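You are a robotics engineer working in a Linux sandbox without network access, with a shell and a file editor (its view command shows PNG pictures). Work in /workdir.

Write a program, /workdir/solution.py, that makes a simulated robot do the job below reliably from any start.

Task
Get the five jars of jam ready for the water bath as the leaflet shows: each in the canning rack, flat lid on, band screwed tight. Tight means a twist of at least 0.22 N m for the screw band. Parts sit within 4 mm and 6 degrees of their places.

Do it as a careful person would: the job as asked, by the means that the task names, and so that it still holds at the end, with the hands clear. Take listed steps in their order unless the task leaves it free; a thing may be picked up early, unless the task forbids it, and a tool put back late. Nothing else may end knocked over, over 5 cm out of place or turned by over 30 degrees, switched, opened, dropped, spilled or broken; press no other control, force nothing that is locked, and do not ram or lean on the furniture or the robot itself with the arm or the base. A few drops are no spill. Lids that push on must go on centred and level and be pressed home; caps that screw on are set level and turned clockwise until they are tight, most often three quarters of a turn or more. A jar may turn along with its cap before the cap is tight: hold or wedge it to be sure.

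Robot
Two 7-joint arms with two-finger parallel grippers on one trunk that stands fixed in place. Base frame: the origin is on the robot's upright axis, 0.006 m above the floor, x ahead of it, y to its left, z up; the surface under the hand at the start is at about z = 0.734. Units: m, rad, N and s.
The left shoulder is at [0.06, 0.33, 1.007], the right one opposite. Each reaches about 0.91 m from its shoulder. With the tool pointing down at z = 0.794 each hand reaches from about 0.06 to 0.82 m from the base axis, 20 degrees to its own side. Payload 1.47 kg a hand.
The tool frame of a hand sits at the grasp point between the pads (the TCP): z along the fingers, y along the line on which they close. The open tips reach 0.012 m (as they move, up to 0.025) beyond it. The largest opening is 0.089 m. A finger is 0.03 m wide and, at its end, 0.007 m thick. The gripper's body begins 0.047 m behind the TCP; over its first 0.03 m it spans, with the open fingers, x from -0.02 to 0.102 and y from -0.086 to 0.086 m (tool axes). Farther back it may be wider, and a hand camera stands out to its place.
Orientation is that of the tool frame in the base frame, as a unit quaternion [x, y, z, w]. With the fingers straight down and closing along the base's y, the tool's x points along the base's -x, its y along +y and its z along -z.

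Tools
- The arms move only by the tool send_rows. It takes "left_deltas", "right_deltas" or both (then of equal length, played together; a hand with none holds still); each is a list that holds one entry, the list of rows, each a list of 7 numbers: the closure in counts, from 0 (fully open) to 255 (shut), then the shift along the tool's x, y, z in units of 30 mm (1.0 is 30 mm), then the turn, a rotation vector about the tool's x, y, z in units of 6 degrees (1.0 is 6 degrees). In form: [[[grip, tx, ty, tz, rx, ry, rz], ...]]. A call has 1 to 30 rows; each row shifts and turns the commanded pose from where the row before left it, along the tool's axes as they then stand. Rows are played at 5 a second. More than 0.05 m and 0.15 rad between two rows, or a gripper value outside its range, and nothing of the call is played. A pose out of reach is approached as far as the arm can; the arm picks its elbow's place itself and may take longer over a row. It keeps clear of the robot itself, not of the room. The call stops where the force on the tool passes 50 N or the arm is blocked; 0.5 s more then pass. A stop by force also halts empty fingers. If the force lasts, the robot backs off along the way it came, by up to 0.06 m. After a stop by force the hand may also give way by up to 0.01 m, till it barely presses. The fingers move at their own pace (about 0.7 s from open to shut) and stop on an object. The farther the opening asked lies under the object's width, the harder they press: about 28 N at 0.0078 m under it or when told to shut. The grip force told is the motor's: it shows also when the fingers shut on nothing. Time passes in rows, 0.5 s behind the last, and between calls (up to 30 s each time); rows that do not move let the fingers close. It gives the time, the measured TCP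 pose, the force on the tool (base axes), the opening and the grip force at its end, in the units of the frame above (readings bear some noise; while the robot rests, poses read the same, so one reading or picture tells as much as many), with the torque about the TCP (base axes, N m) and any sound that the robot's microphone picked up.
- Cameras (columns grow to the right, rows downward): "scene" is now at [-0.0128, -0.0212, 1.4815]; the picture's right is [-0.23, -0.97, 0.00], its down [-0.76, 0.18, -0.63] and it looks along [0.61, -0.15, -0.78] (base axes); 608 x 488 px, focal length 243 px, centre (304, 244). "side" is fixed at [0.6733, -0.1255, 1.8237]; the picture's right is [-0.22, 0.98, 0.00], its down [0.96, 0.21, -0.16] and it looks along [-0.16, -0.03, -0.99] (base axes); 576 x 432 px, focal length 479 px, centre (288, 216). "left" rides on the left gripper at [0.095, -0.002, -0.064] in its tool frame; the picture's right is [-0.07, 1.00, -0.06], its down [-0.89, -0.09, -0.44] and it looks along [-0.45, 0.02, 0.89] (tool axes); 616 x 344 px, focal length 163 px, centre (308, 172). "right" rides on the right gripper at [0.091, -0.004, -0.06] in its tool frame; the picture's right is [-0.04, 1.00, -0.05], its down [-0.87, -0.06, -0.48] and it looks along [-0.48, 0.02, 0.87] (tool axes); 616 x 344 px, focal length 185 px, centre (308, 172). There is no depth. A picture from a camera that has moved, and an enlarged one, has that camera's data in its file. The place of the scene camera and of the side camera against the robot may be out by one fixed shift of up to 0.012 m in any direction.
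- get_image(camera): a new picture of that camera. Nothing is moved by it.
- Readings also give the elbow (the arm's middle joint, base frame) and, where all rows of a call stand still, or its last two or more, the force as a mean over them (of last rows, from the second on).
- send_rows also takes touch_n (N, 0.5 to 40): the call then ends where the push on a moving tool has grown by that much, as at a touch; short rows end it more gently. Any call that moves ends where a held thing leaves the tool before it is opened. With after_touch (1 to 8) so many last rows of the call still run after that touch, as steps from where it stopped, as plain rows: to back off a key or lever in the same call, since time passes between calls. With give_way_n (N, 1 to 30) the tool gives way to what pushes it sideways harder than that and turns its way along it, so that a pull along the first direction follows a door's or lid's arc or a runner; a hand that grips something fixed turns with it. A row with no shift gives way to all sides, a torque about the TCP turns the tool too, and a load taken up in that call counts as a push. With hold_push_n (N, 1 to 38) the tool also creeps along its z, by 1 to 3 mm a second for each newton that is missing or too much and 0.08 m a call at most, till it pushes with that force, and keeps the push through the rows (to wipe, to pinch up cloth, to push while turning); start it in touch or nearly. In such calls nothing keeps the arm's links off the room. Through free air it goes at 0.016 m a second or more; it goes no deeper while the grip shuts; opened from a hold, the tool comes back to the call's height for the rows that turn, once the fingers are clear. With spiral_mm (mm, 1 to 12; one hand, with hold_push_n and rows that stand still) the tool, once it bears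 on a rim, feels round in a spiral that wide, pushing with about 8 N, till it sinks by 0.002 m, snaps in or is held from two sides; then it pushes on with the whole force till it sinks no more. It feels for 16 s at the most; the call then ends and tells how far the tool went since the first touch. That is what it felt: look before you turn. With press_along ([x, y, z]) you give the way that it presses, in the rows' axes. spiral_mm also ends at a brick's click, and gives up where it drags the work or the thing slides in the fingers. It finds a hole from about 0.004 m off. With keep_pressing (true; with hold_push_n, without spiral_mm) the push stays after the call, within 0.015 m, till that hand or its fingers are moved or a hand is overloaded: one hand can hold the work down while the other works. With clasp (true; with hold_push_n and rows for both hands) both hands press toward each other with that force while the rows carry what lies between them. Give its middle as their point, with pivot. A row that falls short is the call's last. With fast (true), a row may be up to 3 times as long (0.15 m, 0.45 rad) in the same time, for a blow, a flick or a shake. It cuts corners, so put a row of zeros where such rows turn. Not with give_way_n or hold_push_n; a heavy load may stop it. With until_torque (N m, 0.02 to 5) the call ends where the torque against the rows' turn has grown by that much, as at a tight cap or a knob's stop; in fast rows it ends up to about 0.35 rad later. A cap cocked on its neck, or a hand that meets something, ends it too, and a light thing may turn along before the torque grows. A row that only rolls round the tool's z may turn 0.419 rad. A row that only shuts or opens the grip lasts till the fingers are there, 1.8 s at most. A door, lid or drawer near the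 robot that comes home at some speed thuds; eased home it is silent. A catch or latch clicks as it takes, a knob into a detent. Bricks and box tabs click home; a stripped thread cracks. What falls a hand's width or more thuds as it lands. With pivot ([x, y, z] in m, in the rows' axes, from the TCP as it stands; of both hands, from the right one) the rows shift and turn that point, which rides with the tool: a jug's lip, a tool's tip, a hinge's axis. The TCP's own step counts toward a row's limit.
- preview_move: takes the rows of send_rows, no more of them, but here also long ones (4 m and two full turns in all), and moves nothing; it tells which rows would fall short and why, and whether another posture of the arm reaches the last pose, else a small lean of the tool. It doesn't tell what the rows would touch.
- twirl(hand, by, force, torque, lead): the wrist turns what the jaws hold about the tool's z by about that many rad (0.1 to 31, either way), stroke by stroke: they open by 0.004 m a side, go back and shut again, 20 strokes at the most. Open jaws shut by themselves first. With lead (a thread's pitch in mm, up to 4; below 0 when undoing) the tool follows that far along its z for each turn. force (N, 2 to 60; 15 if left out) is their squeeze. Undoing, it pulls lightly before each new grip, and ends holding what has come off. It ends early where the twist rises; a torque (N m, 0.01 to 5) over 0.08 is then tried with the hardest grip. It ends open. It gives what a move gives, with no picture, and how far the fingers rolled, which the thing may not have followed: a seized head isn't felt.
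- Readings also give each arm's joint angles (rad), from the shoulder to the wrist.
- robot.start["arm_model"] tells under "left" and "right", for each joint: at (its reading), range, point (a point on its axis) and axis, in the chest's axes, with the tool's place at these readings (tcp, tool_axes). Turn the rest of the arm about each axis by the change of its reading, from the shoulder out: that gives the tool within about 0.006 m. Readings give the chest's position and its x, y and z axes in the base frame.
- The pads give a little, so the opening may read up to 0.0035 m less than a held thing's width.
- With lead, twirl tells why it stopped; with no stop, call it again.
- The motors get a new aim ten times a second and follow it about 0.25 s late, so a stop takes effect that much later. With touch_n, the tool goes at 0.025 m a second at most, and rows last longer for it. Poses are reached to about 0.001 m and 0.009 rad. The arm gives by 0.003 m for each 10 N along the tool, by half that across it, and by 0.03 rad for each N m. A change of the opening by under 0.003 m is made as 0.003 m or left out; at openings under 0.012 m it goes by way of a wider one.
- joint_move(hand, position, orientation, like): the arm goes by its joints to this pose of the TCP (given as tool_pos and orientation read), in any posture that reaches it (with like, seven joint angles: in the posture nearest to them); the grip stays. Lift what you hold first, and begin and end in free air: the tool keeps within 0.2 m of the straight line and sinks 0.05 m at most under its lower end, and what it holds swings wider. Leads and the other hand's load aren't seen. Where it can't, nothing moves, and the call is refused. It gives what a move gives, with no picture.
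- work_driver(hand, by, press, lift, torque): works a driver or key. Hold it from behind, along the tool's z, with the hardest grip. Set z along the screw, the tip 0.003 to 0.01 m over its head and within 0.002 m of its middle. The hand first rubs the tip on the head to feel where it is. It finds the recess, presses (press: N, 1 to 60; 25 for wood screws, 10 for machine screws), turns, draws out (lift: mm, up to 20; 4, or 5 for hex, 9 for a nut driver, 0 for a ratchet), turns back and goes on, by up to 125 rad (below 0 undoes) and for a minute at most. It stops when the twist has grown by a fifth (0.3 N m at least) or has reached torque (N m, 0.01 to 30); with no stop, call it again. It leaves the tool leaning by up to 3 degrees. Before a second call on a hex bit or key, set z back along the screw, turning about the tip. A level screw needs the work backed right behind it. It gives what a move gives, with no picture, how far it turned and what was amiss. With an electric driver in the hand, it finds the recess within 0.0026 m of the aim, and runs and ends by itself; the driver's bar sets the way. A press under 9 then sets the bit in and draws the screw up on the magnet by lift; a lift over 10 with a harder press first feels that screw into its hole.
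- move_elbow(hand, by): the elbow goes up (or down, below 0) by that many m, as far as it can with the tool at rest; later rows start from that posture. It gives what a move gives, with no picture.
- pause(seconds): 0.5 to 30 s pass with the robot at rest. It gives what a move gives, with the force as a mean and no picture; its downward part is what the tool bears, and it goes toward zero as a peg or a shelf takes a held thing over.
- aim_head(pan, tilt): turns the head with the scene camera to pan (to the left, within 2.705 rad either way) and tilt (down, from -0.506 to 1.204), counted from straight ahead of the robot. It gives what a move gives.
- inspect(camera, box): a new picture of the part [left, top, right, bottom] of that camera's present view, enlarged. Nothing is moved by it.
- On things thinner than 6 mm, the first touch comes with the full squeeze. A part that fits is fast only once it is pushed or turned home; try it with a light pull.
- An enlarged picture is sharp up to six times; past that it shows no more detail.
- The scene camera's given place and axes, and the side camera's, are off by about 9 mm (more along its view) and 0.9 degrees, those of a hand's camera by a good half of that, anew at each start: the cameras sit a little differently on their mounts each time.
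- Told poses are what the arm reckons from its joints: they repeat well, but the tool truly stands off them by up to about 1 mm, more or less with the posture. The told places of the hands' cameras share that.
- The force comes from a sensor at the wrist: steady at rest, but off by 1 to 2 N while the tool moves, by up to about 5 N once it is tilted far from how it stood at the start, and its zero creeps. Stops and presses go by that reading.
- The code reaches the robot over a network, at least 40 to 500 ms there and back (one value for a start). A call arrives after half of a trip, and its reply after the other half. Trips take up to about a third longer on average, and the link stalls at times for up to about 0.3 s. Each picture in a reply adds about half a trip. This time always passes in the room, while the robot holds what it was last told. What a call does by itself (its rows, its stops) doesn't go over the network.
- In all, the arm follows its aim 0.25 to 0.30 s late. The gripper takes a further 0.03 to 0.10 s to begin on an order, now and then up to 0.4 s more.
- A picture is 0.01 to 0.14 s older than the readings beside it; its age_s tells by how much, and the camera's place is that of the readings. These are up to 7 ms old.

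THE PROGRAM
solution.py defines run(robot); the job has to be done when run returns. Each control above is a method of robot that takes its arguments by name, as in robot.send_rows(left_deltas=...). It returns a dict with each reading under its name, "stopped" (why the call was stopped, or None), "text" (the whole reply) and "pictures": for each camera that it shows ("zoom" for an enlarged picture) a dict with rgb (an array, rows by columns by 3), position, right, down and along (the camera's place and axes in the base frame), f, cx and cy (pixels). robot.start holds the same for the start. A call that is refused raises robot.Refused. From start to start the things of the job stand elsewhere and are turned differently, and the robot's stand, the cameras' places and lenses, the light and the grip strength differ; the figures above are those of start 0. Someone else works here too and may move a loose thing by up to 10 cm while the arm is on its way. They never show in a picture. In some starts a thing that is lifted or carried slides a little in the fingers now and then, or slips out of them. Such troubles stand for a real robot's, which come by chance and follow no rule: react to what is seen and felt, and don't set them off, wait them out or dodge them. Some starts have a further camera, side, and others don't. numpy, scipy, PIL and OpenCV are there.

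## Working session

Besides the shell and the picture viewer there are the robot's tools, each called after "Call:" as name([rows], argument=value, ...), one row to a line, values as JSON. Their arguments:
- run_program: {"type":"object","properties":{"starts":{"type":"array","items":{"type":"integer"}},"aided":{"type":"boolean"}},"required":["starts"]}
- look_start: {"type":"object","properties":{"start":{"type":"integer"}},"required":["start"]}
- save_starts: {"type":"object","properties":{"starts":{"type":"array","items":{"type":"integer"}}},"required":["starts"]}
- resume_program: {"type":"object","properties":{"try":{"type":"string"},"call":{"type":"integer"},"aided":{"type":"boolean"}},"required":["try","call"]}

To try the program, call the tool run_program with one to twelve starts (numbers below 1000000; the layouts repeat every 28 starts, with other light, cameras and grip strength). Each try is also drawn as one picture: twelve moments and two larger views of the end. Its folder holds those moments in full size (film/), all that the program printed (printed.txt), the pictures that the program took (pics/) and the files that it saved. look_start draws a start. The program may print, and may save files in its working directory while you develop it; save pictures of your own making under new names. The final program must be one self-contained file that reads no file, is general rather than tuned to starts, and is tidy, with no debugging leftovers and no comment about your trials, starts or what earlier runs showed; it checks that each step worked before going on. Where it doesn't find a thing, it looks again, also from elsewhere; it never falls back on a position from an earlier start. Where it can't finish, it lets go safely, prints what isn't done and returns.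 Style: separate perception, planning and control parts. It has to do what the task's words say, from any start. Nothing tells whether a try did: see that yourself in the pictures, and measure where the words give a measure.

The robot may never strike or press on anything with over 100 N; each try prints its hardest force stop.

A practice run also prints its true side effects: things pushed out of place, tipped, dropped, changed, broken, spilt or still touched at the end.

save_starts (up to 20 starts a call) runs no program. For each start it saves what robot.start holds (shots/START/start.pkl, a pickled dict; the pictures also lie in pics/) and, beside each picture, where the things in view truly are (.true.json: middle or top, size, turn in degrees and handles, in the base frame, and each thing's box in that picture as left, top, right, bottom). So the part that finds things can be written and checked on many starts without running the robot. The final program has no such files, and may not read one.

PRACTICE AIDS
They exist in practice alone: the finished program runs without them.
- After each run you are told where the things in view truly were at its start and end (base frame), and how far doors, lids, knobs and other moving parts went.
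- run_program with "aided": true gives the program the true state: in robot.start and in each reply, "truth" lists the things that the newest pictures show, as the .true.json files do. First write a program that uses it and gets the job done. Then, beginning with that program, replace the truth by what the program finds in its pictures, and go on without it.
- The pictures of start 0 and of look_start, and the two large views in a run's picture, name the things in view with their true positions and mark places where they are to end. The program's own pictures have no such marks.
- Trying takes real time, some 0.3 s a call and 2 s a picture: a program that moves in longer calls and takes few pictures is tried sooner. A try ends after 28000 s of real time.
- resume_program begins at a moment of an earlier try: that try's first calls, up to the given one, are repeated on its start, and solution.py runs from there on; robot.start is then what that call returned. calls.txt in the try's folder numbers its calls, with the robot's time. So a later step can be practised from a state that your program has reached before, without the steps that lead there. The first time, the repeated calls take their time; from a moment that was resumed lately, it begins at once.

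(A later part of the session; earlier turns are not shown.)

```bash
cd /workdir && sed -n 1,330p src/5_job.py
```

```text
# =============================================================================
# The job
# =============================================================================

TABLE_GUESS = 0.738
RESISTING_TWIST, LEAST_TWIST = 0.14, 0.245
RUNNING_PUSH = 6.0
# The push that holds a jar down, by the distance from the shoulder: a stretched arm bears less.
HOLDING_PUSH = ([0.68, 0.82], [32.0, 25.0])
# The shares of that push by which it is built up and taken off, so that the rack isn't dragged along.
LOADING, UNLOADING = np.array([0.25, 0.5, 0.75, 0.95, 1.0]), np.array([0.7, 0.4, 0.15])
THREAD_PITCH, THREAD_LENGTH = 0.0042, 0.0065
# Where the top of each part belongs, above the rack's plate.
SEATED = {"jar": 0.0645, "lid": 0.0657, "band": 0.0672}
# How far aside of its place a part may sit. A band may have drawn its jar across the ring's play.
PLAY = {"jar": 0.006, "lid": 0.0023, "band": 0.006}
# How far aside of its ring's middle a finished jar is left alone, and how far it may be at the most.
CENTRED, TOLERANCE = 0.002, 0.004
# How far above its place a part begins to go in, and how far above it counts as having gone in.
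ENTRY = {"jar": (RING_HEIGHT, 0.007), "lid": (HEIGHT["lid"], 0.007), "band": (HEIGHT["band"], 0.011)}
# Turn of the camera from straight out, lean toward the shoulder, lean to the side.
ATTITUDES = [(2.2, 0.0, 0.0), (1.3, 0.1, 0.5), (0.0, 0.65, 0.0), (-1.3, 0.1, -0.5), (-2.2, 0.0, 0.0)]
SECOND_LOOKS = [(1.0, 0.1, 0.0), (-1.0, 0.1, 0.0)]
# How much higher than it seems a loose part may lie: it may have fallen off its peg, or onto the rack.
LIFTS = (0.0, -0.015, 0.015, 0.03, 0.045, 0.06)


def sits_at(part, place, proud, play=None):
    aside, higher = level_distance(part.top, place.top), part.top[2] - place.top[2]
    return aside < (play or PLAY[part.kind]) and -0.004 < higher < proud + 0.003 and part.tilt < 0.08


class Job:
    def __init__(self, robot):
        readings = dict(robot.start)
        chest = Pose(np.array(readings["chest position"]), turn(rotvec(np.array(readings["chest axes"]).T)))
        self.troubles = (Mishap, robot.Refused)
        kinematics = {hand: Kinematics(readings["arm_model"][hand], chest) for hand in HANDS}
        self.arms = {hand: Arm(robot, hand, kinematics[hand], readings) for hand in HANDS}
        self.cameras = Cameras(robot, self.arms)
        self.planner = Planner(kinematics, {hand: self.cameras.lenses[hand].pose.p for hand in HANDS})
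        self.rack = self.leaflet = self.ground = None
        # The part that is being carried, in the tool's frame, and the tool's pose as it was taken.
        self.held = self.origin = None
        # The parts that lie about, and the level places that others have been taken from.
        self.loose, self.stands = [], []
        self.rings = [{} for _ in range(COUNT)]
        self.twists = [[] for _ in range(COUNT)]
        self.centred = [False] * COUNT

    # ---- getting about ----

    def parts(self):
        return self.loose + [part for ring in self.rings for part in ring.values()]

    def obstacles(self, spared=None):
        """All that is in the way, but for what stands where the spared part does."""
        parts = [part for part in self.parts() if spared is None or level_distance(part.top, spared.top) > 0.02]
        return Obstacles(self.rack, parts, self.leaflet, self.ground)

    def above(self, pose):
        return pose.shifted(UP * (self.rack.table + CARRY_HEIGHT - pose.p[2]))

    def travel(self, arm, goal, near=None):
        """Go through free air by the joints, to a posture with the elbow up unless another is given."""
        (posture,), _ = arm.kinematics.solve(goal[None], None if near is None else near[None])
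        for waypoint in self.planner.detour(arm.hand, arm.posture, posture, self.rack and self.obstacles()):
            arm.go(waypoint)
        arm.go(posture, goal)

    def visit(self, arm, poses):
        """Take the hand to each of the poses that it can get to, and yield there."""
        for pose in poses:
            try:
                self.travel(arm, pose)
            except NoWay:
                continue
            yield pose

    def drawn_in(self, arm, pose):
        """Above a pose and a little toward the shoulder, where the arm reaches more easily."""
        return self.above(pose.shifted(0.03 * unit(arm.kinematics.shoulder - pose.p)))

    def is_parked(self, hand):
        return np.linalg.norm(self.arms[hand].pose.p - self.planner.park(hand).p) < 0.03

    def park(self, *hands):
        for hand in hands:
            if not self.is_parked(hand):
                self.arms[hand].rise((self.rack.table if self.rack else TABLE_GUESS) + CARRY_HEIGHT)
                self.travel(self.arms[hand], self.planner.park(hand))

    def take_arm(self, hand):
        self.park(OTHER[hand])
        return self.arms[hand]

    # ---- looking ----

    def spot_rack(self, scale, scales):
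        """A sighting of the rack by the head camera, wherever it stands."""
        z = self.rack.centre[2] if self.rack else TABLE_GUESS + PLATE_THICKNESS
        for aside in (0.0, -0.3, 0.3):
            middle = np.array([0.55, aside, z])
            if aside:
                self.cameras.aim_head(middle)
            for place in rack_candidates(self.cameras.zoom("scene", middle, 0.36), z):
                sighting = sight_rack(self.cameras.zoom("scene", place, 0.15), Rack(place, 0.0, scale), scales, 0.05)
                if sighting:
                    return sighting
        raise Mishap("the rack isn't to be seen")

    def calibrate(self):
        """Find the rack and, by its holes seen from many sides, how the cameras truly sit."""
        self.park(*HANDS)
        first = self.spot_rack(1.0, np.arange(0.86, 1.2, 0.02))
        self.rack, sightings = first.rack, [first]
        self.leaflet = find_leaflet(self.cameras.whole("scene"), self.rack)
        for hand in HANDS:
            arm = self.take_arm(hand)
            for _ in self.visit(arm, self.planner.lookouts(hand, self.rack.centre, self.obstacles(), ATTITUDES)):
                view = self.cameras.zoom(hand, self.rack.centre, 0.125)
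                sightings += filter(None, [sight_rack(view, self.rack, np.arange(0.9, 1.11, 0.02), 0.045)])
        self.park(*HANDS)
        last = sight_rack(self.cameras.zoom("scene", self.rack.centre, 0.14), self.rack)
        if not last or level_distance(last.rack.centre, self.rack.centre) > 0.002:
            raise Mishap("the rack has been moved")
        if any(sum(sighting.view.camera == hand for sighting in sightings) < 3 for hand in HANDS):
            raise Mishap("the hands' cameras don't make out the rack")
        rack, errors = calibrate(sightings, self.rack)
        self.rack = find_rings([s.view.corrected(errors[s.view.camera]) for s in sightings], rack)
        self.cameras.errors = errors

    def model(self, kind, place, lift=0.0):
        """A part as it would lie at that place of the table: lids on pegs, the rest maybe on a board."""
        scale = self.rack.scale
        foot = lift + (BOARD_THICKNESS + PEG_HEIGHT * scale if kind == "lid" else BOARD_THICKNESS / 2)
        return Part(kind, np.r_[place[:2], self.rack.table + foot + HEIGHT[kind] * scale], UP, scale)

    def seated(self, kind, ring):
        """A part as it is to sit at a ring, over what is there already."""
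        below = [part.top for other, part in self.rings[ring].items() if other != kind] or [self.rack.seat(ring)]
        height = self.rack.centre[2] + SEATED[kind] * self.rack.scale
        return Part(kind, np.r_[np.mean(below, 0)[:2], height], UP, self.rack.scale)

    def open_rings(self, kind):
        return [ring for ring in range(COUNT) if len(self.rings[ring]) == list(SEATED).index(kind)]

    def lacks(self, kind):
        return sum(part.kind == kind for part in self.loose) < len(self.open_rings(kind))

    def gather(self, view, kind, middle, half, anywhere=False):
        """Add the loose parts that the view shows round a place: as they are laid out, or anywhere."""
        obstacles = self.obstacles()

        def allowed(place):
            alike = [view.on_plane(view.project(part.top), place[2]) for part in self.parts() if part.kind == kind]
            free = not self.rack.covers(place) and all(level_distance(place, part.top) > 0.035 for part in self.loose)
            return ((free or anywhere) and obstacles.to_leaflet(place) > 0.005
                    and all(level_distance(place, other) > 0.025 for other in alike))

        found = [part for lift in (LIFTS if anywhere else LIFTS[:1])
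                 for part in find_parts(view, self.model(kind, middle, lift), half, allowed)]
        for part in best_of(found, len(found)):
            if kind == "jar" and not anywhere:
                closer = self.cameras.zoom(view.camera, part.middle, 0.08)
                part, = best_of([part, fit_part([closer], self.model(kind, part.top), 0.015)], 1)
            if allowed(part.top):
                self.loose.append(part)

    def follow_rack(self, rack):
        """Take the rack to stand as now seen, with all that is in it."""
        change = Pose(rack.centre, about(UP, rack.yaw - self.rack.yaw)) @ Pose(-self.rack.centre, np.eye(3))
        self.rings = [{kind: part.moved(change) for kind, part in ring.items()} for ring in self.rings]
        self.rack = rack

    def relocate_rack(self):
        self.park(*HANDS)
        sighting = sight_rack(self.cameras.zoom("scene", self.rack.centre, 0.14), self.rack, reach=0.008)
        if sighting:
            self.follow_rack(sighting.rack)
        else:
            sighting = self.spot_rack(self.rack.scale, (1.0,))
            rack = find_rings([sighting.view], sighting.rack)
            self.follow_rack(replace(rack, yaw=nearest_yaw(rack.yaw, self.rack.yaw, 2 * np.pi / COUNT)))

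    def further_views(self):
        """Closer views of the rack and the table, by the head and then by the hands, each with its middle."""
        for ahead, aside in [(0.0, 0.0), *product((-0.15, 0.15), (0.5, 0.17, -0.17, -0.5))]:
            middle = self.rack.centre + [ahead, aside, 0.0]
            yield self.cameras.zoom("scene", middle, 0.22), middle
        for hand, (ahead, aside) in product(HANDS, [(0.05, 0.05), (0.1, 0.35), (-0.12, 0.3)]):
            middle = self.rack.centre + [ahead, aside * SIDE[hand], 0.0]
            lookouts = self.planner.lookouts(hand, middle, self.obstacles(), [(0.0, 0.2, 0.0)])
            for _ in self.visit(self.take_arm(hand), lookouts):
                yield self.cameras.zoom(hand, middle, 0.22), middle

    def survey(self, kind):
        """See how things stand now; look on from elsewhere while parts of the kind are missing."""
        self.relocate_rack()
        view = self.cameras.whole("scene")
        self.leaflet, self.ground = find_leaflet(view, self.rack), Ground(view, self.rack)
        before = self.loose
        self.loose = [part for part in before if self.rack.covers(part.top) and not part.failures]
        for middle in (self.rack.centre + 0.33 * Y, self.rack.centre - 0.33 * Y):
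            view = self.cameras.zoom("scene", middle, 0.36)
            for wanted in SEATED:
                if any(wanted not in ring for ring in self.rings):
                    self.gather(view, wanted, middle, 0.36)
        for view, middle in self.further_views() if self.lacks(kind) else ():
            self.gather(view, kind, middle, 0.22, anywhere=True)
            if not self.lacks(kind):
                break
        for part in self.loose:
            part.failures = sum(old.failures for old in before if level_distance(old.top, part.top) < 0.02)

    def view_of(self, arm, *parts):
        ends = [end for part in parts for end in (part.top, part.top - part.axis * part.height)]
        return self.cameras.zoom(arm.hand, ends, parts[0].radius + 0.025)

    def look(self, arm, part, reach=0.006):
        """The part as the hand's camera finds it near where it is taken to be, or None."""
        view = self.view_of(arm, part)
        found = track_part(view, part, reach)
        return found if is_seen(view, found) else None

    def check(self, arm, part, reach=0.006):
        found = self.look(arm, part, reach)
        if not found:
            raise Mishap(f"the {part.kind} isn't where it should be")
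        return found

    def locate(self, arm, part, pose):
        """A loose part as seen from two sides on the way to the pose, on the head camera's line of sight."""
        sight = self.cameras.lenses["scene"].pose.p - part.top
        guesses = [replace(part, top=part.top + sight * lift / sight[2], axis=UP) for lift in (0.0, -0.015, 0.015)]
        lookouts = self.planner.side_lookouts(arm.hand, pose, self.obstacles())
        views = [self.view_of(arm, *guesses) for _ in self.visit(arm, lookouts)]
        self.travel(arm, pose)
        views.insert(0, self.view_of(arm, *guesses))
        found = search_part(views, guesses + [part])
        if not is_seen(views[0], found):
            raise Mishap(f"the {part.kind} isn't where it was")
        return found

    # ---- picking and placing ----

    def pick(self, arm, part, hold_costs):
        """Take the part up."""
        holds = [(hold, cost) for (hold, _), cost in zip(holds_of(part), hold_costs) if np.isfinite(cost)]
        obstacles = self.obstacles(part)
        arm.grip(2 * part.radius + WIDE)
        grasp = self.planner.best_pose(arm.hand, [part], holds, WIDE, obstacles, arm.roll)
        part = self.locate(arm, part, self.above(grasp))
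        grasp = self.planner.best_pose(arm.hand, [part], holds, WIDE, obstacles, arm.roll)
        clear = 0.06 * UP if part.fallen else part.axis * ((part.top - grasp.p) @ part.axis + 0.04)
        self.travel(arm, self.above(grasp.shifted(clear)))
        arm.approach(grasp.shifted(clear))
        found = self.check(arm, part)
        grasp = grasp.shifted(found.top - part.top)
        arm.settle(grasp.shifted(clear))
        if arm.feel(grasp, 0.003) and np.linalg.norm(arm.pose.p - grasp.p) > 0.003:
            raise Mishap(f"the fingers don't get down beside the {part.kind}")
        part = self.check(arm, found)
        arm.grip(0.0)
        held = part.moved(arm.pose.inverse())
        self.held, self.origin = replace(held, top=held.top * [1, 0, 1], axis=unit(held.axis * [1, 0, 1])), arm.pose
        if abs(arm.read("opening") - 2 * part.radius) > 0.007:
            raise Mishap(f"the fingers didn't shut on the {part.kind}")
        arm.rise(self.rack.table + CARRY_HEIGHT)

    def check_held(self, arm):
        """The held part in the tool's frame: as it was before, unless it is seen to have slid."""
        held = self.held
        if not arm.holding:
            raise Mishap(f"the {held.kind} has slipped out of the fingers")
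        seen = self.check(arm, held.moved(arm.pose), 0.012).moved(arm.pose.inverse())
        slid = np.linalg.norm(seen.top - held.top) > (0.0035 if held.kind == "lid" else 0.0018)
        if slid or np.linalg.norm(seen.axis - held.axis) > 0.055:
            self.held = seen
        return self.held

    def free_stands(self, kind):
        return [stand for stand in self.stands if stand.kind == kind
                and all(level_distance(stand.top, part.middle) > 0.075 for part in self.parts())
                and level_distance(stand.top, self.rack.centre) > PLATE_RADIUS + 0.05]

    def put_aside(self, arm):
        """Stand the held part upright where another one stood, so that it can be taken anew in a better hold."""
        stands = self.free_stands(self.held.kind)
        if not stands:
            raise NoWay(f"there is no free place for the {self.held.kind}")
        pose = self.planner.best_pose(arm.hand, stands, [(self.held.frame.inverse(), 0.0)], SNUG,
                                      self.obstacles(), arm.roll)
        self.put_down(arm, pose)

    def put_down(self, arm, pose):
        """Take the held part to that pose of the tool, or until it touches, and leave it there."""
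        self.travel(arm, self.above(pose))
        arm.feel(pose.shifted(-0.003 * UP), 0.003)
        self.loose.append(self.held.moved(arm.pose))
        arm.grip(2 * self.held.radius + SNUG)
        self.held = None
        arm.rise(self.rack.table + CARRY_HEIGHT)

    def note(self, ring, part):
        """Take a part at a ring to be as seen; a band has its lid and its jar right under it."""
        if part.kind == "band":
            self.rings[ring] = {kind: replace(under, top=np.r_[part.top[:2], under.top[2]])
                                for kind, under in self.rings[ring].items()}
        self.rings[ring][part.kind] = part

    def check_ring(self, arm, ring):
        """Look at the uppermost thing at a ring, or else at the rack, or else at what stands in the other rings."""
        for part in list(self.rings[ring].values())[-1:]:
            found = self.look(arm, part)
            if found and sits_at(found, part, 0.001, TOLERANCE):
                shift = Pose((found.top - part.top) * LEVEL, np.eye(3))
                self.rings[ring] = {kind: other.moved(shift) for kind, other in self.rings[ring].items()}
                return
        sighting = sight_rack(self.cameras.zoom(arm.hand, self.rack.centre, 0.11), self.rack, reach=0.008)
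        if sighting:
            self.follow_rack(sighting.rack)
        elif not any(self.look(arm, list(parts.values())[-1]) for parts in self.rings if parts):
            raise Mishap("the rack isn't where it was")

    def bring(self, arm, ring):
        """Carry the held part over its ring."""
        held = self.check_held(arm)
```

```bash
cd /workdir && sed -n 330,640p src/5_job.py
```

```text
        held = self.check_held(arm)
        place, hold = self.seated(held.kind, ring), held.frame.inverse()
        if held.kind == "band":
            pose, _ = self.planner.stroke(arm.hand, place, [hold], self.obstacles(place))
        else:
            pose = self.planner.best_pose(arm.hand, [place], [(hold, 0.0)], SNUG, self.obstacles(place), arm.roll)
        self.travel(arm, self.above(pose))
        self.check_ring(arm, ring)

    def set_down(self, arm, ring):
        """Lower the held part to its place, trying a little aside where it catches."""
        held = self.check_held(arm)
        place = self.seated(held.kind, ring)
        begins, entered = np.multiply(ENTRY[held.kind], held.scale)
        clear = UP * (begins + 0.008)
        step, force, nudge = (0.002, 6.0, 0.0025) if held.kind == "jar" else (0.001, 3.0, 0.0013)
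        arm.settle(self.above(aligned(arm.pose, held, place)))
        arm.approach(aligned(arm.pose, held, place).shifted(clear))
        for aside in (0.0, *nudge * heading(np.radians([0, 144, 288, 72, 216]))):
            held = self.check_held(arm)
            pose = aligned(arm.pose, held, place).shifted(aside)
            arm.settle(pose.shifted(clear))
            arm.feel(pose.shifted(-UP * (0.001 if held.kind == "lid" else 0.003)), step, force)
            if arm.pose.p[2] - pose.p[2] < entered:
                self.rings[ring][held.kind], self.held = held.moved(arm.pose), None
                return
            arm.move(pose.shifted(clear), 0.004)
        raise Mishap(f"the {held.kind} doesn't go down to its place")

    def release(self, arm, kind, ring, proud):
        arm.grip(2 * self.rings[ring][kind].radius + SNUG)
        arm.rise(self.rack.table + CARRY_HEIGHT)
        self.confirm(arm, kind, ring, proud)

    def confirm(self, arm, kind, ring, proud):
        """See that a part sits level at its place, or at most so much higher; else it counts as loose again."""
        place, sightings = self.seated(kind, ring), []
        lookouts = self.planner.lookouts(arm.hand, place.top, self.obstacles(), SECOND_LOOKS)
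        for _ in chain([arm.pose], self.visit(arm, lookouts)):
            part = self.look(arm, place, 0.012)
            if part and sits_at(part, place, proud):
                self.note(ring, part)
                return
            sightings += filter(None, [part])
        del self.rings[ring][kind]
        self.loose += best_of(sightings, 1)
        raise Mishap(f"the {kind} doesn't sit well")

    # ---- screwing ----

    def regrip(self, arm, band):
        """Take the band anew where the longest stroke begins; returns it as seen, and that stroke's angle."""
        holds = [hold_at(band, lean, DEPTHS["band"][0] * band.scale) for lean in LEANS[LEANS >= 0]]
        start, angle = self.planner.stroke(arm.hand, band, holds, self.obstacles(band))
        arm.grip(2 * band.radius + SNUG)
        arm.rise(arm.pose.p[2] + 0.03)
        self.travel(arm, start.shifted(0.03 * UP))
        found = self.check(arm, band)
        start = start.shifted(found.top - band.top)
        arm.settle(start.shifted(0.02 * UP))
        arm.approach(start)
        arm.grip(0.0)
        return found, angle

    def screw(self, arm, ring):
        """Turn the band that the hand has set on its jar down, stroke by stroke, until the jar turns along."""
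        place, band, turned = self.seated("band", ring), self.rings[ring]["band"], 0.0
        held = band.moved(arm.pose.inverse())
        _, room = self.planner.stroke(arm.hand, place, [held.frame.inverse()], self.obstacles(place))
        while True:
            proud = max(band.top[2] - place.top[2], 0.0)
            needed = 1.5 + 1.25 * 2 * np.pi * proud / THREAD_PITCH
            arm.swing(band.top, min(room, needed), rest=0, **arm.pressing(-RUNNING_PUSH * UP))
            turned += room
            if needed <= room or turned > 25.0:
                break
            band, room = self.regrip(arm, replace(held.moved(arm.pose), axis=UP))
            held = band.moved(arm.pose.inverse())

    # ---- tightening ----

    def stroke(self, arm, twist, push=0.0 * UP):
        """Take the band anew and turn it a little, with that push; returns the twists read on the way."""
        band = twist.band
        arm.grip(2 * band.radius + SNUG)
        arm.settle(twist.grip)
        unloaded, twists = arm.load(band.top), []
        arm.grip(0.0)
        for _ in range(3):
            arm.swing(band.top, TWIST_STROKE / 3, 0.025, rest=0, **arm.pressing(push))
            twists.append((arm.load(band.top) - unloaded)[1, 2])
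        return twists

    def turn_home(self, arm, twist, side):
        """Turn the band of a jar that is held down as far as it goes; returns the twist that it bore.

        A band may bind just short of tight, so it is also turned while pushed down, against the ring, up and across.
        """
        for _ in range(8):
            first = self.stroke(arm, twist)
            if max(first) > RESISTING_TWIST:
                break
            twist = twist.at(twist.band.top - UP * THREAD_PITCH * TWIST_STROKE / (2 * np.pi))
        for push in (-8.0 * UP, 12.0 * side - 5.0 * UP, 8.0 * UP, 10.0 * np.cross(side, UP) - 3.0 * UP):
            self.stroke(arm, twist, push)
        return max(np.median(first), np.median(self.stroke(arm, twist)))

    def lean_on_ring(self, arm, twist, side):
        """Take the band and slide its jar aside until it touches the ring; returns the twist for that place."""
        arm.settle(twist.grip.shifted(0.025 * UP))
        arm.approach(twist.grip)
        arm.grip(0.0)
        start = arm.pose
        arm.feel(start.shifted(0.008 * side), 0.001, 4.0)
        return twist.at(twist.band.top + side * ((arm.pose.p - start.p) @ side))

    def press_and_turn(self, ring, twist, force):
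        """Hold the lid down at the next of its spots and turn the band; both hands begin and end clear of it."""
        turner, presser = self.arms[twist.hand], self.arms[OTHER[twist.hand]]
        beyond, opening, way = PRESSES[len(self.twists[ring]) % len(PRESSES)]
        side = way * np.cross(UP, twist.along)
        self.note(ring, self.check(turner, self.seated("band", ring), 0.012))
        twist = self.lean_on_ring(turner, twist.at(self.rings[ring]["band"].top), side)
        self.note(ring, twist.band)
        spot = twist.press.shifted(beyond * twist.along)
        presser.grip(opening)
        presser.move(spot.shifted(0.007 * UP), 0.008)
        presser.settle(spot.shifted(0.007 * UP))
        unloaded = presser.load(twist.band.top)
        if not presser.feel(spot.shifted(-0.012 * UP), 0.002):
            raise Mishap("the lid isn't to be felt")
        presser.bear_down(twist.band.top, force * LOADING, unloaded)
        self.twists[ring].append(self.turn_home(turner, twist, side))
        presser.bear_down(twist.band.top, force * UNLOADING, unloaded)
        self.back_off(twist)

    def back_off(self, twist):
        turner, presser = self.arms[twist.hand], self.arms[OTHER[twist.hand]]
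        presser.move(presser.pose.shifted(0.012 * UP), 0.004)
        presser.move(twist.approach)
        turner.grip(2 * twist.band.radius + SNUG)
        turner.rise(twist.grip.p[2] + HOVER)

    def is_tight(self, ring):
        return sum(twist > LEAST_TWIST for twist in self.twists[ring]) >= len(PRESSES)

    def tighten(self, ring, tries):
        """Twist a band tight while the other hand holds the jar down by its lid."""
        self.relocate_rack()
        band = replace(self.rings[ring]["band"], axis=UP)
        twists = self.planner.twists(band, self.obstacles(band))
        if not twists:
            raise Mishap("there is no room for both hands at the jar")
        twist = twists[min(4 * tries, len(twists) // 2)]
        turner, presser = self.arms[twist.hand], self.arms[OTHER[twist.hand]]
        force = np.interp(level_distance(band.top, presser.kinematics.shoulder), *HOLDING_PUSH)
        force += (2.0 if self.twists[ring] else -2.0) * tries
        turner.grip(2 * band.radius + SNUG)
        self.travel(turner, self.drawn_in(turner, twist.grip))
        turner.approach(twist.grip.shifted(HOVER * UP))
        presser.grip(PRESS_OPENING)
        self.travel(presser, twist.ready, twist.posture)
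        try:
            presser.approach(twist.approach)
            for _ in PRESSES:
                if not self.is_tight(ring):
                    self.press_and_turn(ring, twist, force)
        except self.troubles:
            self.back_off(twist)
            raise
        finally:
            presser.move(twist.ready)
            self.park(presser.hand)
            turner.move(self.drawn_in(turner, twist.grip))
        if max(self.twists[ring]) < RESISTING_TWIST:
            self.confirm(turner, "band", ring, 0.0)

    def find_band(self, arm, ring):
        """The band at a ring as the hand's camera sees it, from the first side that shows it sitting well."""
        place = Part("band", self.rack.seat(ring) + UP * SEATED["band"] * self.rack.scale, UP, self.rack.scale)
        for _ in self.visit(arm, self.planner.lookouts(arm.hand, place.top, self.obstacles(), SECOND_LOOKS)):
            band = self.look(arm, place, 0.012)
            if band and sits_at(band, place, 0.0):
                self.note(ring, band)
                return replace(band, axis=UP)
        raise Mishap("the band isn't seen to sit well")

    def centre(self, ring):
        """See that a finished jar stands in the middle of its ring; slide it there by its band if it doesn't."""
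        seat = self.rack.seat(ring)
        arm = self.take_arm(min(HANDS, key=lambda hand: level_distance(seat, self.arms[hand].kinematics.shoulder)))
        band = self.find_band(arm, ring)
        if level_distance(band.top, seat) > CENTRED:
            band, _ = self.regrip(arm, band)
            arm.move(arm.pose.shifted((seat - band.top) * LEVEL), 0.001)
            arm.grip(2 * band.radius + SNUG)
            arm.rise(self.rack.table + CARRY_HEIGHT)
            band = self.find_band(arm, ring)
        self.centred[ring] = level_distance(band.top, seat) < TOLERANCE

    # ---- the steps in their order ----

    def let_go(self):
        """Put aside or back what a hand still holds, and take the hands away."""
        for arm in self.arms.values():
            if arm.holding and self.held and np.linalg.norm(arm.pose.p - self.origin.p) > 0.005:
                arm.rise(self.rack.table + CARRY_HEIGHT)
                try:
                    self.put_aside(arm)
                except NoWay:
                    self.put_down(arm, self.origin)
            if arm.closure == SHUT:
                arm.grip(arm.read("opening") + SNUG)
        self.held = None
        self.park(*HANDS)

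    def attempt(self, step, *arguments):
        try:
            step(*arguments)
            return True
        except self.troubles as trouble:
            print(f"Trouble: {trouble}")
            self.let_go()
            return False

    def serve_next(self, kind):
        """Bring a part to its ring; one that can't go there as it lies is first stood up at a better place."""
        parts, rings = [part for part in self.loose if part.kind == kind], self.open_rings(kind)
        if not parts:
            raise Mishap(f"no further {kind} is to be found")
        parts = [part for part in parts if self.rack.covers(part.top) and part.failures < 2] or parts
        busy = next((hand for hand in HANDS if not self.is_parked(hand)), None)
        direct = self.planner.transfer([part for part in parts if not part.fallen],
                                       [self.seated(kind, ring) for ring in rings], self.obstacles, busy)
        plan = direct or self.planner.transfer(parts, self.free_stands(kind), self.obstacles, busy)
        for part in [plan[1]] if plan else parts:
            part.failures += 1
        if not plan:
            raise Mishap(f"no hand can bring a {kind} to the rack")
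        hand, part, place, costs = plan
        arm = self.take_arm(hand)
        self.pick(arm, part, costs)
        self.loose.remove(part)
        if direct:
            self.serve(arm, kind, rings[place])
        else:
            self.put_aside(arm)

    def serve(self, arm, kind, ring):
        stand = self.held.moved(self.origin)
        self.bring(arm, ring)
        self.set_down(arm, ring)
        if kind == "band":
            self.screw(arm, ring)
        self.release(arm, kind, ring, THREAD_LENGTH if kind == "band" else 0.0)
        if stand.tilt < 0.05:
            self.stands.append(replace(stand, axis=UP))

    def serve_all(self, kind):
        for _ in range(12):
            if self.open_rings(kind) and self.attempt(self.survey, kind):
                while self.open_rings(kind) and self.attempt(self.serve_next, kind):
                    pass

    def work(self):
        if not self.cameras.errors and not any(self.attempt(self.calibrate) for _ in range(3)):
            raise Mishap("the rack couldn't be located")
        for kind in SEATED:
            self.serve_all(kind)
        for tries, ring in product(range(3), range(COUNT)):
            if "band" in self.rings[ring] and not self.is_tight(ring):
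                self.attempt(self.tighten, ring, tries)
                if "band" not in self.rings[ring]:
                    self.twists[ring].clear()
                    self.serve_all("band")
        for _ in range(3):
            rings = [ring for ring in range(COUNT) if "band" in self.rings[ring] and not self.centred[ring]]
            if rings and self.attempt(self.relocate_rack):
                for ring in sorted(rings, key=lambda ring: self.rack.seat(ring)[1]):
                    self.attempt(self.centre, ring)
        self.park(*HANDS)

    def report(self):
        for ring in range(COUNT):
            missing = [kind for kind in SEATED if kind not in self.rings[ring]]
            borne = ", ".join(f"{twist:.2f}" for twist in self.twists[ring]) or "0"
            if missing:
                print(f"Not done: ring {ring + 1} lacks its {', '.join(missing)}.")
            elif not self.is_tight(ring):
                print(f"Not done: the band at ring {ring + 1} isn't surely tight; it bore {borne} N m.")
            elif not self.centred[ring]:
                print(f"Not done: the jar at ring {ring + 1} isn't seen to stand at its place.")
            else:
                print(f"Ring {ring + 1} is ready; its band bore {borne} N m.")


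def run(robot):
    job = Job(robot)
    try:
        job.attempt(job.work)
    except job.troubles as trouble:
        print(f"The hands couldn't be cleared: {trouble}")
    job.report()
```

```bash
cd /workdir && cat src/3_model.py
```

```text
# =============================================================================
# Planning: what the arms reach and what is in their way
# =============================================================================

class Kinematics:
    """One arm's geometry. Joint angles come as rows of seven, one row for each pose."""

    def __init__(self, model, chest):
        self.zero = np.array(model["at"])
        self.low, self.high = np.array(model["range"]).T
        self.points = chest.apply(model["point"])
        self.axes = np.array([chest.R @ unit(axis) for axis in model["axis"]])
        self.tool = chest @ Pose(np.array(model["tcp"]), turn(rotvec(np.array(model["tool_axes"]).T)))
        self.shoulder = self.points[0]
        self.roll_sign = np.sign(self.axes[6] @ self.tool.R[:, 2])
        self.length = np.linalg.norm(np.diff(self.points[[0, 3, 4]], axis=0), axis=1).sum()

    def forward(self, angles):
        """The tool's poses, and a point on and the direction of each joint's axis."""
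        link, points, axes = Pose(np.zeros((len(angles), 3)), np.eye(3)), [], []
        for point, axis, change in zip(self.points, self.axes, (angles - self.zero).T):
            points.append(link.apply(point))
            axes.append(link.R @ axis)
            R = about(axis, change)
            link = link @ Pose(point - R @ point, R)
        return link @ self.tool, np.stack(points, 1), np.stack(axes, 1)

    def elbow_up(self, goals, wrist=0.0):
        """Rough postures for the goals, with the forearm rolled by the given angle."""
        angles = np.tile([0.0, 0.25, 0.0, 1.7, wrist, 1.2, 0.0], (len(goals), 1))
        angles[:, 0] = self.axes[0, 2] * azimuth((goals.p - 0.25 * goals.R[:, :, 2] - self.shoulder).T)
        return angles

    def solve(self, goals, near=None):
        """Postures for the goals, and their costs: infinite where out of reach."""
        angles = self.elbow_up(goals) if near is None else near
        for _ in range(14):
            tool, points, axes = self.forward(angles)
            rest = tool.R.swapaxes(1, 2) @ goals.R
            roll = np.arctan2(rest[:, 1, 0] - rest[:, 0, 1], rest[:, 0, 0] + rest[:, 1, 1])
            miss = np.c_[goals.p - tool.p, 0.2 * rotvec(goals.R @ (tool.R @ about(UP, roll)).swapaxes(1, 2))]
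            rates = np.concatenate([np.cross(axes, tool.p[:, None] - points), 0.2 * axes], 2)
            change = rates @ np.linalg.solve(rates.swapaxes(1, 2) @ rates + 1e-4 * np.eye(6), miss[..., None])
            angles = angles + change[..., 0] / np.maximum(1.0, np.abs(change).max(1) / 0.4)
            angles[:, 6] = wrap(angles[:, 6] + self.roll_sign * roll)
        span = np.linalg.norm(points[:, 4] - self.shoulder, axis=1)
        leeway = np.minimum(angles - self.low, self.high - angles)
        cost = (penalty(self.length - span, 0.015, 0.06) + penalty(span, 0.17, 0.28)
                + penalty(leeway[:, :6].min(1), 0.1, 0.4) + penalty(leeway[:, 6], 0.3, 0.8)
                + penalty(np.hypot(*points[:, 3, :2].T) - TRUNK_RADIUS, 0.0, 0.04))
        return angles, np.where(np.linalg.norm(miss, axis=1) < 0.001, cost, np.inf)


def penalty(margin, least, enough):
    """0 for an ample margin, rising to 1 at the least one, infinite below it."""
    return np.where(margin < least, np.inf, np.clip((enough - margin) / (enough - least), 0, 1) ** 2)


def tip_length(opening):
    """How far the fingertips reach beyond the tool point."""
    return np.interp(opening, [0.0, 0.042, 0.054, 0.072, 0.089], [0.025, 0.0233, 0.0215, 0.018, 0.012])


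def box_distance(points, low, high):
    outside = np.maximum(low - points, points - high)
    return np.linalg.norm(np.maximum(outside, 0), axis=-1) + np.minimum(outside.max(-1), 0)


class Shape:
    """A hand as boxes in its tool frame, with the fingers anywhere between two openings."""

    def __init__(self, camera, narrow, wide):
        tip, inner, outer = tip_length(narrow), narrow / 2, wide / 2
        finger = np.array([[[-PAD_HALF_WIDTH, inner, tip - 0.04], [PAD_HALF_WIDTH, outer + 0.0075, tip]],
                           [[-0.009, inner, tip - 0.045], [0.009, outer + 0.0135, tip - 0.009]],
                           [[-0.018, inner, tip - 0.062], [0.018, outer + 0.026, tip - 0.04]],
                           [[-0.012, inner, tip - 0.095], [0.012, outer + 0.046, tip - 0.06]]])
        body = np.array([[[-0.028, -0.053, -0.09], [0.028, 0.053, -0.047]],
                         [[-0.038, -0.053, -0.16], [0.038, 0.053, -0.09]],
                         [[-0.057, -0.028, -0.122], [-0.028, 0.028, -0.083]],
                         [[-0.043, -0.058, -0.3], [0.043, 0.058, -0.16]],
                         [[0.03, -0.008, -0.135], [camera[0], 0.008, camera[2] - 0.02]],
                         camera + np.array([[-0.015, -0.015, -0.04], [0.025, 0.015, 0.002]])])
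        body += np.array([-0.004, 0.004])[:, None]
        self.boxes = np.vstack([finger, np.sort(finger * [1, -1, 1], axis=1), body])
        spacings = [0.007, 0.007, 0.02, 0.02] * 2 + [0.025] * len(body)
        self.points = np.vstack([self.skin(*box, spacing) for box, spacing in zip(self.boxes, spacings)])

    @staticmethod
    def skin(low, high, spacing):
        sides = [np.linspace(a, b, int(np.ceil((b - a) / spacing)) + 1) for a, b in zip(low, high)]
        points = np.stack(np.meshgrid(*sides), -1).reshape(-1, 3)
        return points[((points == low) | (points == high)).sum(1) >= 2]

    def distance(self, points):
        return min(box_distance(points, *box).min() for box in self.boxes)


class Obstacles:
    """The things on the table as upright cylinders, with the leaflet and the ground."""

    def __init__(self, rack, parts, leaflet, ground):
        self.rack, self.leaflet, self.ground = rack, leaflet, ground
        tops = [(rack.centre, PLATE_RADIUS), (rack.centre + UP * KNOB_HEIGHT * rack.scale, KNOB_RADIUS)]
        tops += [(rack.seat(ring) + UP * RING_HEIGHT * rack.scale, RING_RADIUS) for ring in range(COUNT)]
        for part in parts:
            steps = JAR_PROFILE if part.kind == "jar" else [(RADIUS[part.kind], 0.0)]
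            highest = part.top + UP * part.radius * np.sin(part.tilt)
            tops += [(highest - part.axis * depth * rack.scale, radius) for radius, depth in steps]
        self.cylinders = [(top, radius * rack.scale) for top, radius in tops]

    def to_leaflet(self, points):
        if self.leaflet is None:
            return np.full(np.shape(points)[:-1], np.inf)
        width, length = LEAFLET_SIZE
        return box_distance(self.leaflet.inverse().apply(points), [0.0, -width / 2, -0.1], [0.3, width / 2, length])

    def clearance(self, points):
        """For each row of points, the least distance from anything but the ground."""
        least = np.minimum(self.to_leaflet(points).min(1) - 0.01, 0.03)
        for top, radius in self.cylinders:
            rows, columns = np.nonzero(points[..., 2] < top[2] + 0.03)
            offsets = points[rows, columns] - top
            np.minimum.at(least, rows, np.maximum(np.hypot(offsets[:, 0], offsets[:, 1]) - radius, offsets[:, 2]))
        return least

    def cost(self, poses, shape):
        """How tight the poses are for the hand; far to the sides there may be walls."""
        points = poses.apply(shape.points)
        aside = np.maximum(np.abs(points[..., 1] - self.rack.centre[1]).max(1) - 0.5, 0)
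        height = (points[..., 2] - self.ground.height(points)).min(1)
        return 2 * penalty(self.clearance(points), 0.0005, 0.012) + 3 * penalty(height, -0.0015, 0.002) + 15 * aside


# =============================================================================
# Planning: holds, strokes and paths
# =============================================================================

YAWS = np.radians(np.arange(0, 360, 10))
LEANS = np.radians([0, 8, 16, 24, 32, -8, -16])
# For what lies far out or flat on the ground, the pads take hold with their lowest corners.
CORNER_LEANS = np.radians([20, 36, 46, 56])
# A jar on its side is held across, so that the hand can stand it up: the lean and the fingertips' depth.
CROSS_HOLDS = [(1.05, 0.03), (1.22, 0.026), (1.38, 0.02), (-0.6, 0.03)]
# How far the fingertips go under a part's top, the preferred depth first.
DEPTHS = {"jar": (0.031,), "lid": (0.0045, 0.0028), "band": (0.012, 0.009, 0.006)}
LEAST_DEPTH = {"jar": 0.0235, "lid": 0.0025, "band": 0.004}
# How much wider than a part the jaws open, on the table and in the rack.
WIDE, SNUG = 0.018, 0.009


def pointing(lean):
    """The tool's axes, fingers down and camera ahead, with the wrist leaning back."""
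    return about(Y, -lean) @ np.diag([1.0, -1.0, -1.0])


def hold_at(part, lean, depth, edge=0.0):
    """The tool in the part's frame when that point of the fingertips' edge is so far under the top."""
    R = pointing(lean)
    return Pose(-UP * depth - R @ [edge, 0.0, tip_length(2 * part.radius)], R)


def holds_of(part):
    """The ways to hold a part, with what each costs."""
    for lean in LEANS:
        for depth in DEPTHS[part.kind]:
            if part.kind != "lid":
                depth -= PAD_HALF_WIDTH * abs(np.sin(lean)) / part.scale
            if depth >= LEAST_DEPTH[part.kind]:
                yield hold_at(part, lean, depth * part.scale), abs(lean) + 200 * (DEPTHS[part.kind][0] - depth)
    for lean, depth in product(CORNER_LEANS, DEPTHS[part.kind][:2]):
        yield hold_at(part, lean, depth * part.scale, -PAD_HALF_WIDTH), 5 + lean + 200 * (DEPTHS[part.kind][0] - depth)
    for rank, (lean, depth) in enumerate(CROSS_HOLDS if part.kind == "jar" else ()):
        yield hold_at(part, lean, depth * part.scale).shifted(np.copysign(0.009, lean) * X), 12 + rank


def around(part, hold, yaws=YAWS):
    """The tool's poses for a hold, all round the part's axis."""
    return Pose(part.top, tilt_to(part.axis) @ about(UP, yaws)) @ hold


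def aligned(pose, held, place):
    """The tool pose nearest to this one that has the held part upright at its place."""
    R = tilt_to(pose.R @ held.axis).T @ pose.R
    return Pose(place.top - R @ held.top, R)


def between(start, goal, step):
    """Evenly spaced poses up to the goal."""
    rest = rotvec(start.R.T @ goal.R)
    count = max(np.linalg.norm(goal.p - start.p) / step, np.linalg.norm(rest) / TURN_STEP, 1)
    shares = np.linspace(0, 1, int(np.ceil(count)) + 1)[1:]
    return Pose(start.p + np.outer(shares, goal.p - start.p), start.R @ about(rest, shares))


@dataclass
class Twist:
    """Where the turning hand holds a band while the other one presses on the lid."""
    hand: str
    band: Part
    grip: Pose
    ready: Pose
    approach: Pose
    press: Pose
    posture: np.ndarray

    @property
    def along(self):
        """The level direction in which the pressing fingers point."""
        return heading(azimuth(self.press.R[:, 2]))

    def at(self, top):
        """The same with the band's top at another place."""
        poses = (pose.shifted(top - self.band.top) for pose in (self.grip, self.ready, self.approach, self.press))
        return Twist(self.hand, replace(self.band, top=top), *poses, self.posture)


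class Planner:
    def __init__(self, kinematics, cameras):
        self.kinematics, self.cameras = kinematics, cameras

    def shape(self, hand, part, spare):
        return Shape(self.cameras[hand], 2 * part.radius, 2 * part.radius + spare)

    def rate(self, hand, poses, shape, obstacles):
        """The cost of working at each pose, coming from above, and the wrist's roll there."""
        height = obstacles.rack.table + CARRY_HEIGHT
        angles, cost = self.kinematics[hand].solve(poses.shifted(np.outer(height - poses.p[:, 2], UP)))
        fit = np.isfinite(cost)
        if fit.any():
            cost[fit] += obstacles.cost(poses[fit], shape)
        return cost, angles[:, 6]

    def hold_costs(self, hand, part, spare, obstacles):
        """For each way to hold the part, the cost of the best pose that holds it so."""
        if level_distance(part.top, self.kinematics[hand].shoulder) > 0.92:
            return np.array([np.inf for _ in holds_of(part)])
        shape = self.shape(hand, part, spare)
        poses = Pose.join([around(part, hold, YAWS[::2]) for hold, _ in holds_of(part)])
        return self.rate(hand, poses, shape, obstacles)[0].reshape(-1, len(YAWS[::2])).min(1)

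    def transfer(self, parts, places, obstacles_without, busy):
        """Which hand takes which part to which place next, so that all can be served; None if no hand can."""
        if not parts or not places:
            return None
        own = np.array([cost for _, cost in holds_of(parts[0])])
        picks, puts = (np.array([[self.hold_costs(hand, part, spare, obstacles_without(part)) for hand in HANDS]
                                 for part in group]) for group, spare in ((parts, WIDE), (places, SNUG)))
        costs = (picks[:, None] + puts[None] + own).min(3) + [[[3 * part.failures]] for part in parts]
        pairs = list(zip(*linear_sum_assignment(np.minimum(costs.min(2), 100.0))))
        change = [0.0 if hand == busy else 0.2 for hand in HANDS]
        cost, i, j, h = min((costs[i, j, h] + change[h], i, j, h) for i, j in pairs for h in (0, 1))
        return (HANDS[h], parts[i], j, puts[j, h] + own) if np.isfinite(cost) else None

    def best_pose(self, hand, parts, holds, spare, obstacles, roll):
        """The cheapest pose at any of the parts for any of the holds (with their costs), near the wrist's roll."""
        poses = Pose.join([around(part, hold) for hold, _ in holds for part in parts])
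        cost, rolls = self.rate(hand, poses, self.shape(hand, parts[0], spare), obstacles)
        cost += np.repeat([extra for _, extra in holds], len(parts) * len(YAWS)) + 0.06 * np.abs(rolls - roll)
        if not np.isfinite(cost.min()):
            raise NoWay(f"the {hand} hand has no room at the {parts[0].kind}")
        return poses[cost.argmin()]

    def stroke(self, hand, band, holds, obstacles):
        """The start and the angle of the longest clockwise turn, for the first hold that turns well."""
        strokes = []
        for rank, hold in enumerate(holds):
            poses = around(band, hold, -YAWS)
            cost, rolls = self.rate(hand, poses, self.shape(hand, band, SNUG), obstacles)
            free = np.isfinite(cost + np.roll(cost, -1)) & (np.abs(np.roll(rolls, -1) - rolls) < 1.0)
            angles = YAWS[[np.roll(free, -start).argmin() for start in range(len(YAWS))]]
            strokes.append((min(angles.max(), 3.5) - 0.2 * rank, poses[angles.argmax()], angles.max()))
        _, start, angle = max(strokes, key=lambda stroke: stroke[0])
        if angle < 0.15:
            raise Mishap(f"the {hand} hand has no room to turn the band")
        return start, angle

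    def twists(self, band, obstacles):
        """The ways to tighten a band with two hands, the best first."""
        options = []
        for hand, lean, slope, skew in product(HANDS, *np.radians([[16, 23, 30], [24, 30, 36], [0, -10, 10]])):
            other = OTHER[hand]
            turner, presser = self.shape(hand, band, SNUG), Shape(self.cameras[other], PRESS_OPENING, PRESS_OPENING)
            hold = hold_at(band, -lean, DEPTHS["band"][0] * band.scale).swung(UP, skew)
            R = pointing(np.pi / 2 - slope)
            touch = Pose(-UP * LID_RECESS * band.scale - R @ [-PAD_HALF_WIDTH, 0, tip_length(PRESS_OPENING)], R)
            pressing = np.vstack([touch.shifted(beyond * X).apply(presser.points) for beyond, _, _ in PRESSES])
            gap = min(turner.distance(hold.swung(UP, swing).inverse().apply(pressing))
                      for swing in (-TWIST_STROKE / 2, TWIST_STROKE / 2))
            if gap < 0:
                continue
            grips = around(band, hold, YAWS + TWIST_STROKE / 2)
            ways_in = [around(band, touch.shifted(-back * X + up * UP))
                       for back, up in ((0.10, 0.08), (0.04, 0.02), (0.0, 0.0))]
            cost = (obstacles.cost(ways_in[-1], presser) + penalty(gap, 0.0, 0.006)
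                    + penalty(-SIDE[other] * np.sin(YAWS), 0.3, 0.9) + lean + 3 * slope + 2 * abs(skew))
            for poses in (grips, grips.swung(band.top, -TWIST_STROKE)):
                cost += self.kinematics[hand].solve(poses.shifted(HOVER * UP))[1] + obstacles.cost(poses, turner)
            for poses in ways_in[::-2]:
                angles, strain = self.kinematics[other].solve(poses, self.kinematics[other].elbow_up(poses, 0.9))
                cost += strain + penalty(angles[:, 5], 0.4, 0.9)
            options += [(cost[k], Twist(hand, band, grips[k], *(poses[k] for poses in ways_in), angles[k]))
                        for k in np.flatnonzero(np.isfinite(cost))]
        return [twist for _, twist in sorted(options, key=lambda option: option[0])]

    def detour(self, hand, start, goal, obstacles):
        """The postures, if any, that an arm must pass between two postures in free air to keep clear of things."""
        kinematics, skin = self.kinematics[hand], Shape(self.cameras[hand], 0.05, 0.08).points

        def is_clear(postures, margin):
            poses = kinematics.forward(np.vstack([np.linspace(a, b, 15) for a, b in zip(postures, postures[1:])]))[0]
            room = obstacles.to_leaflet(poses.apply(skin)).min(1) if obstacles else np.ones(2)
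            heights = poses.p[:, 2]
            return heights.min() > heights[[0, -1]].min() - 0.008 and room.min() > min(*room[[0, -1]], margin) - 0.003

        for margin in (0.03, 0.015):
            if is_clear([start, goal], margin):
                return []
            for back, up, shares in product(np.arange(5) * 0.04, (0.02, 0.05, 0.09), ([0.5], [0.1], [0.9], [0.1, 0.9])):
                near = start + np.outer(shares, goal - start)
                detour, cost = kinematics.solve(kinematics.forward(near)[0].shifted(up * UP - back * X), near)
                if np.isfinite(cost).all() and is_clear([start, *detour, goal], margin):
                    return detour
        raise NoWay(f"there is no clear way for the {hand} hand")

    def lookouts(self, hand, point, obstacles, attitudes):
        """Poses in reach from which the hand's camera sees the point, turned and tilted as asked."""
        kinematics, shape = self.kinematics[hand], Shape(self.cameras[hand], 0.05, 0.089)
        outward = about(UP, azimuth(point - kinematics.shoulder))
        for yaw, back, aside in attitudes:
            R = outward @ turn([aside, -back, 0.0]) @ about(UP, yaw) @ pointing(0.0)
            place = point - 0.12 * R[:, 2] - 0.03 * R[:, 0]
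            place[2] = obstacles.rack.table + CARRY_HEIGHT
            poses = Pose(place - np.outer(np.arange(0, 0.16, 0.01), outward[:, 0]), R)
            good = (kinematics.solve(poses)[1] < 1.5) & (obstacles.clearance(poses.apply(shape.points)) > 0.025)
            if good.any():
                yield poses[good.argmax()]

    def side_lookouts(self, hand, pose, obstacles):
        """The pose rolled so that the hand's camera looks from another side, if there is room for that."""
        (angles,), _ = self.kinematics[hand].solve(pose[None])
        for change in np.array([-0.9, 0.9, -0.5, 0.5]) * np.copysign(1.0, angles[6]):
            rolled = Pose(pose.p, pose.R @ about(UP, change * self.kinematics[hand].roll_sign))
            room = obstacles.clearance(rolled[None].apply(Shape(self.cameras[hand], 0.05, 0.089).points))
            if abs(angles[6] + change) < 2.7 and room[0] > 0.02:
                return [rolled]
        return []

    def park(self, hand):
        """High and to its own side, out of the head camera's way."""
        return Pose(np.array([0.33, 0.38 * SIDE[hand], 1.12]), about(UP, -0.5 * SIDE[hand]) @ pointing(0.0))
```

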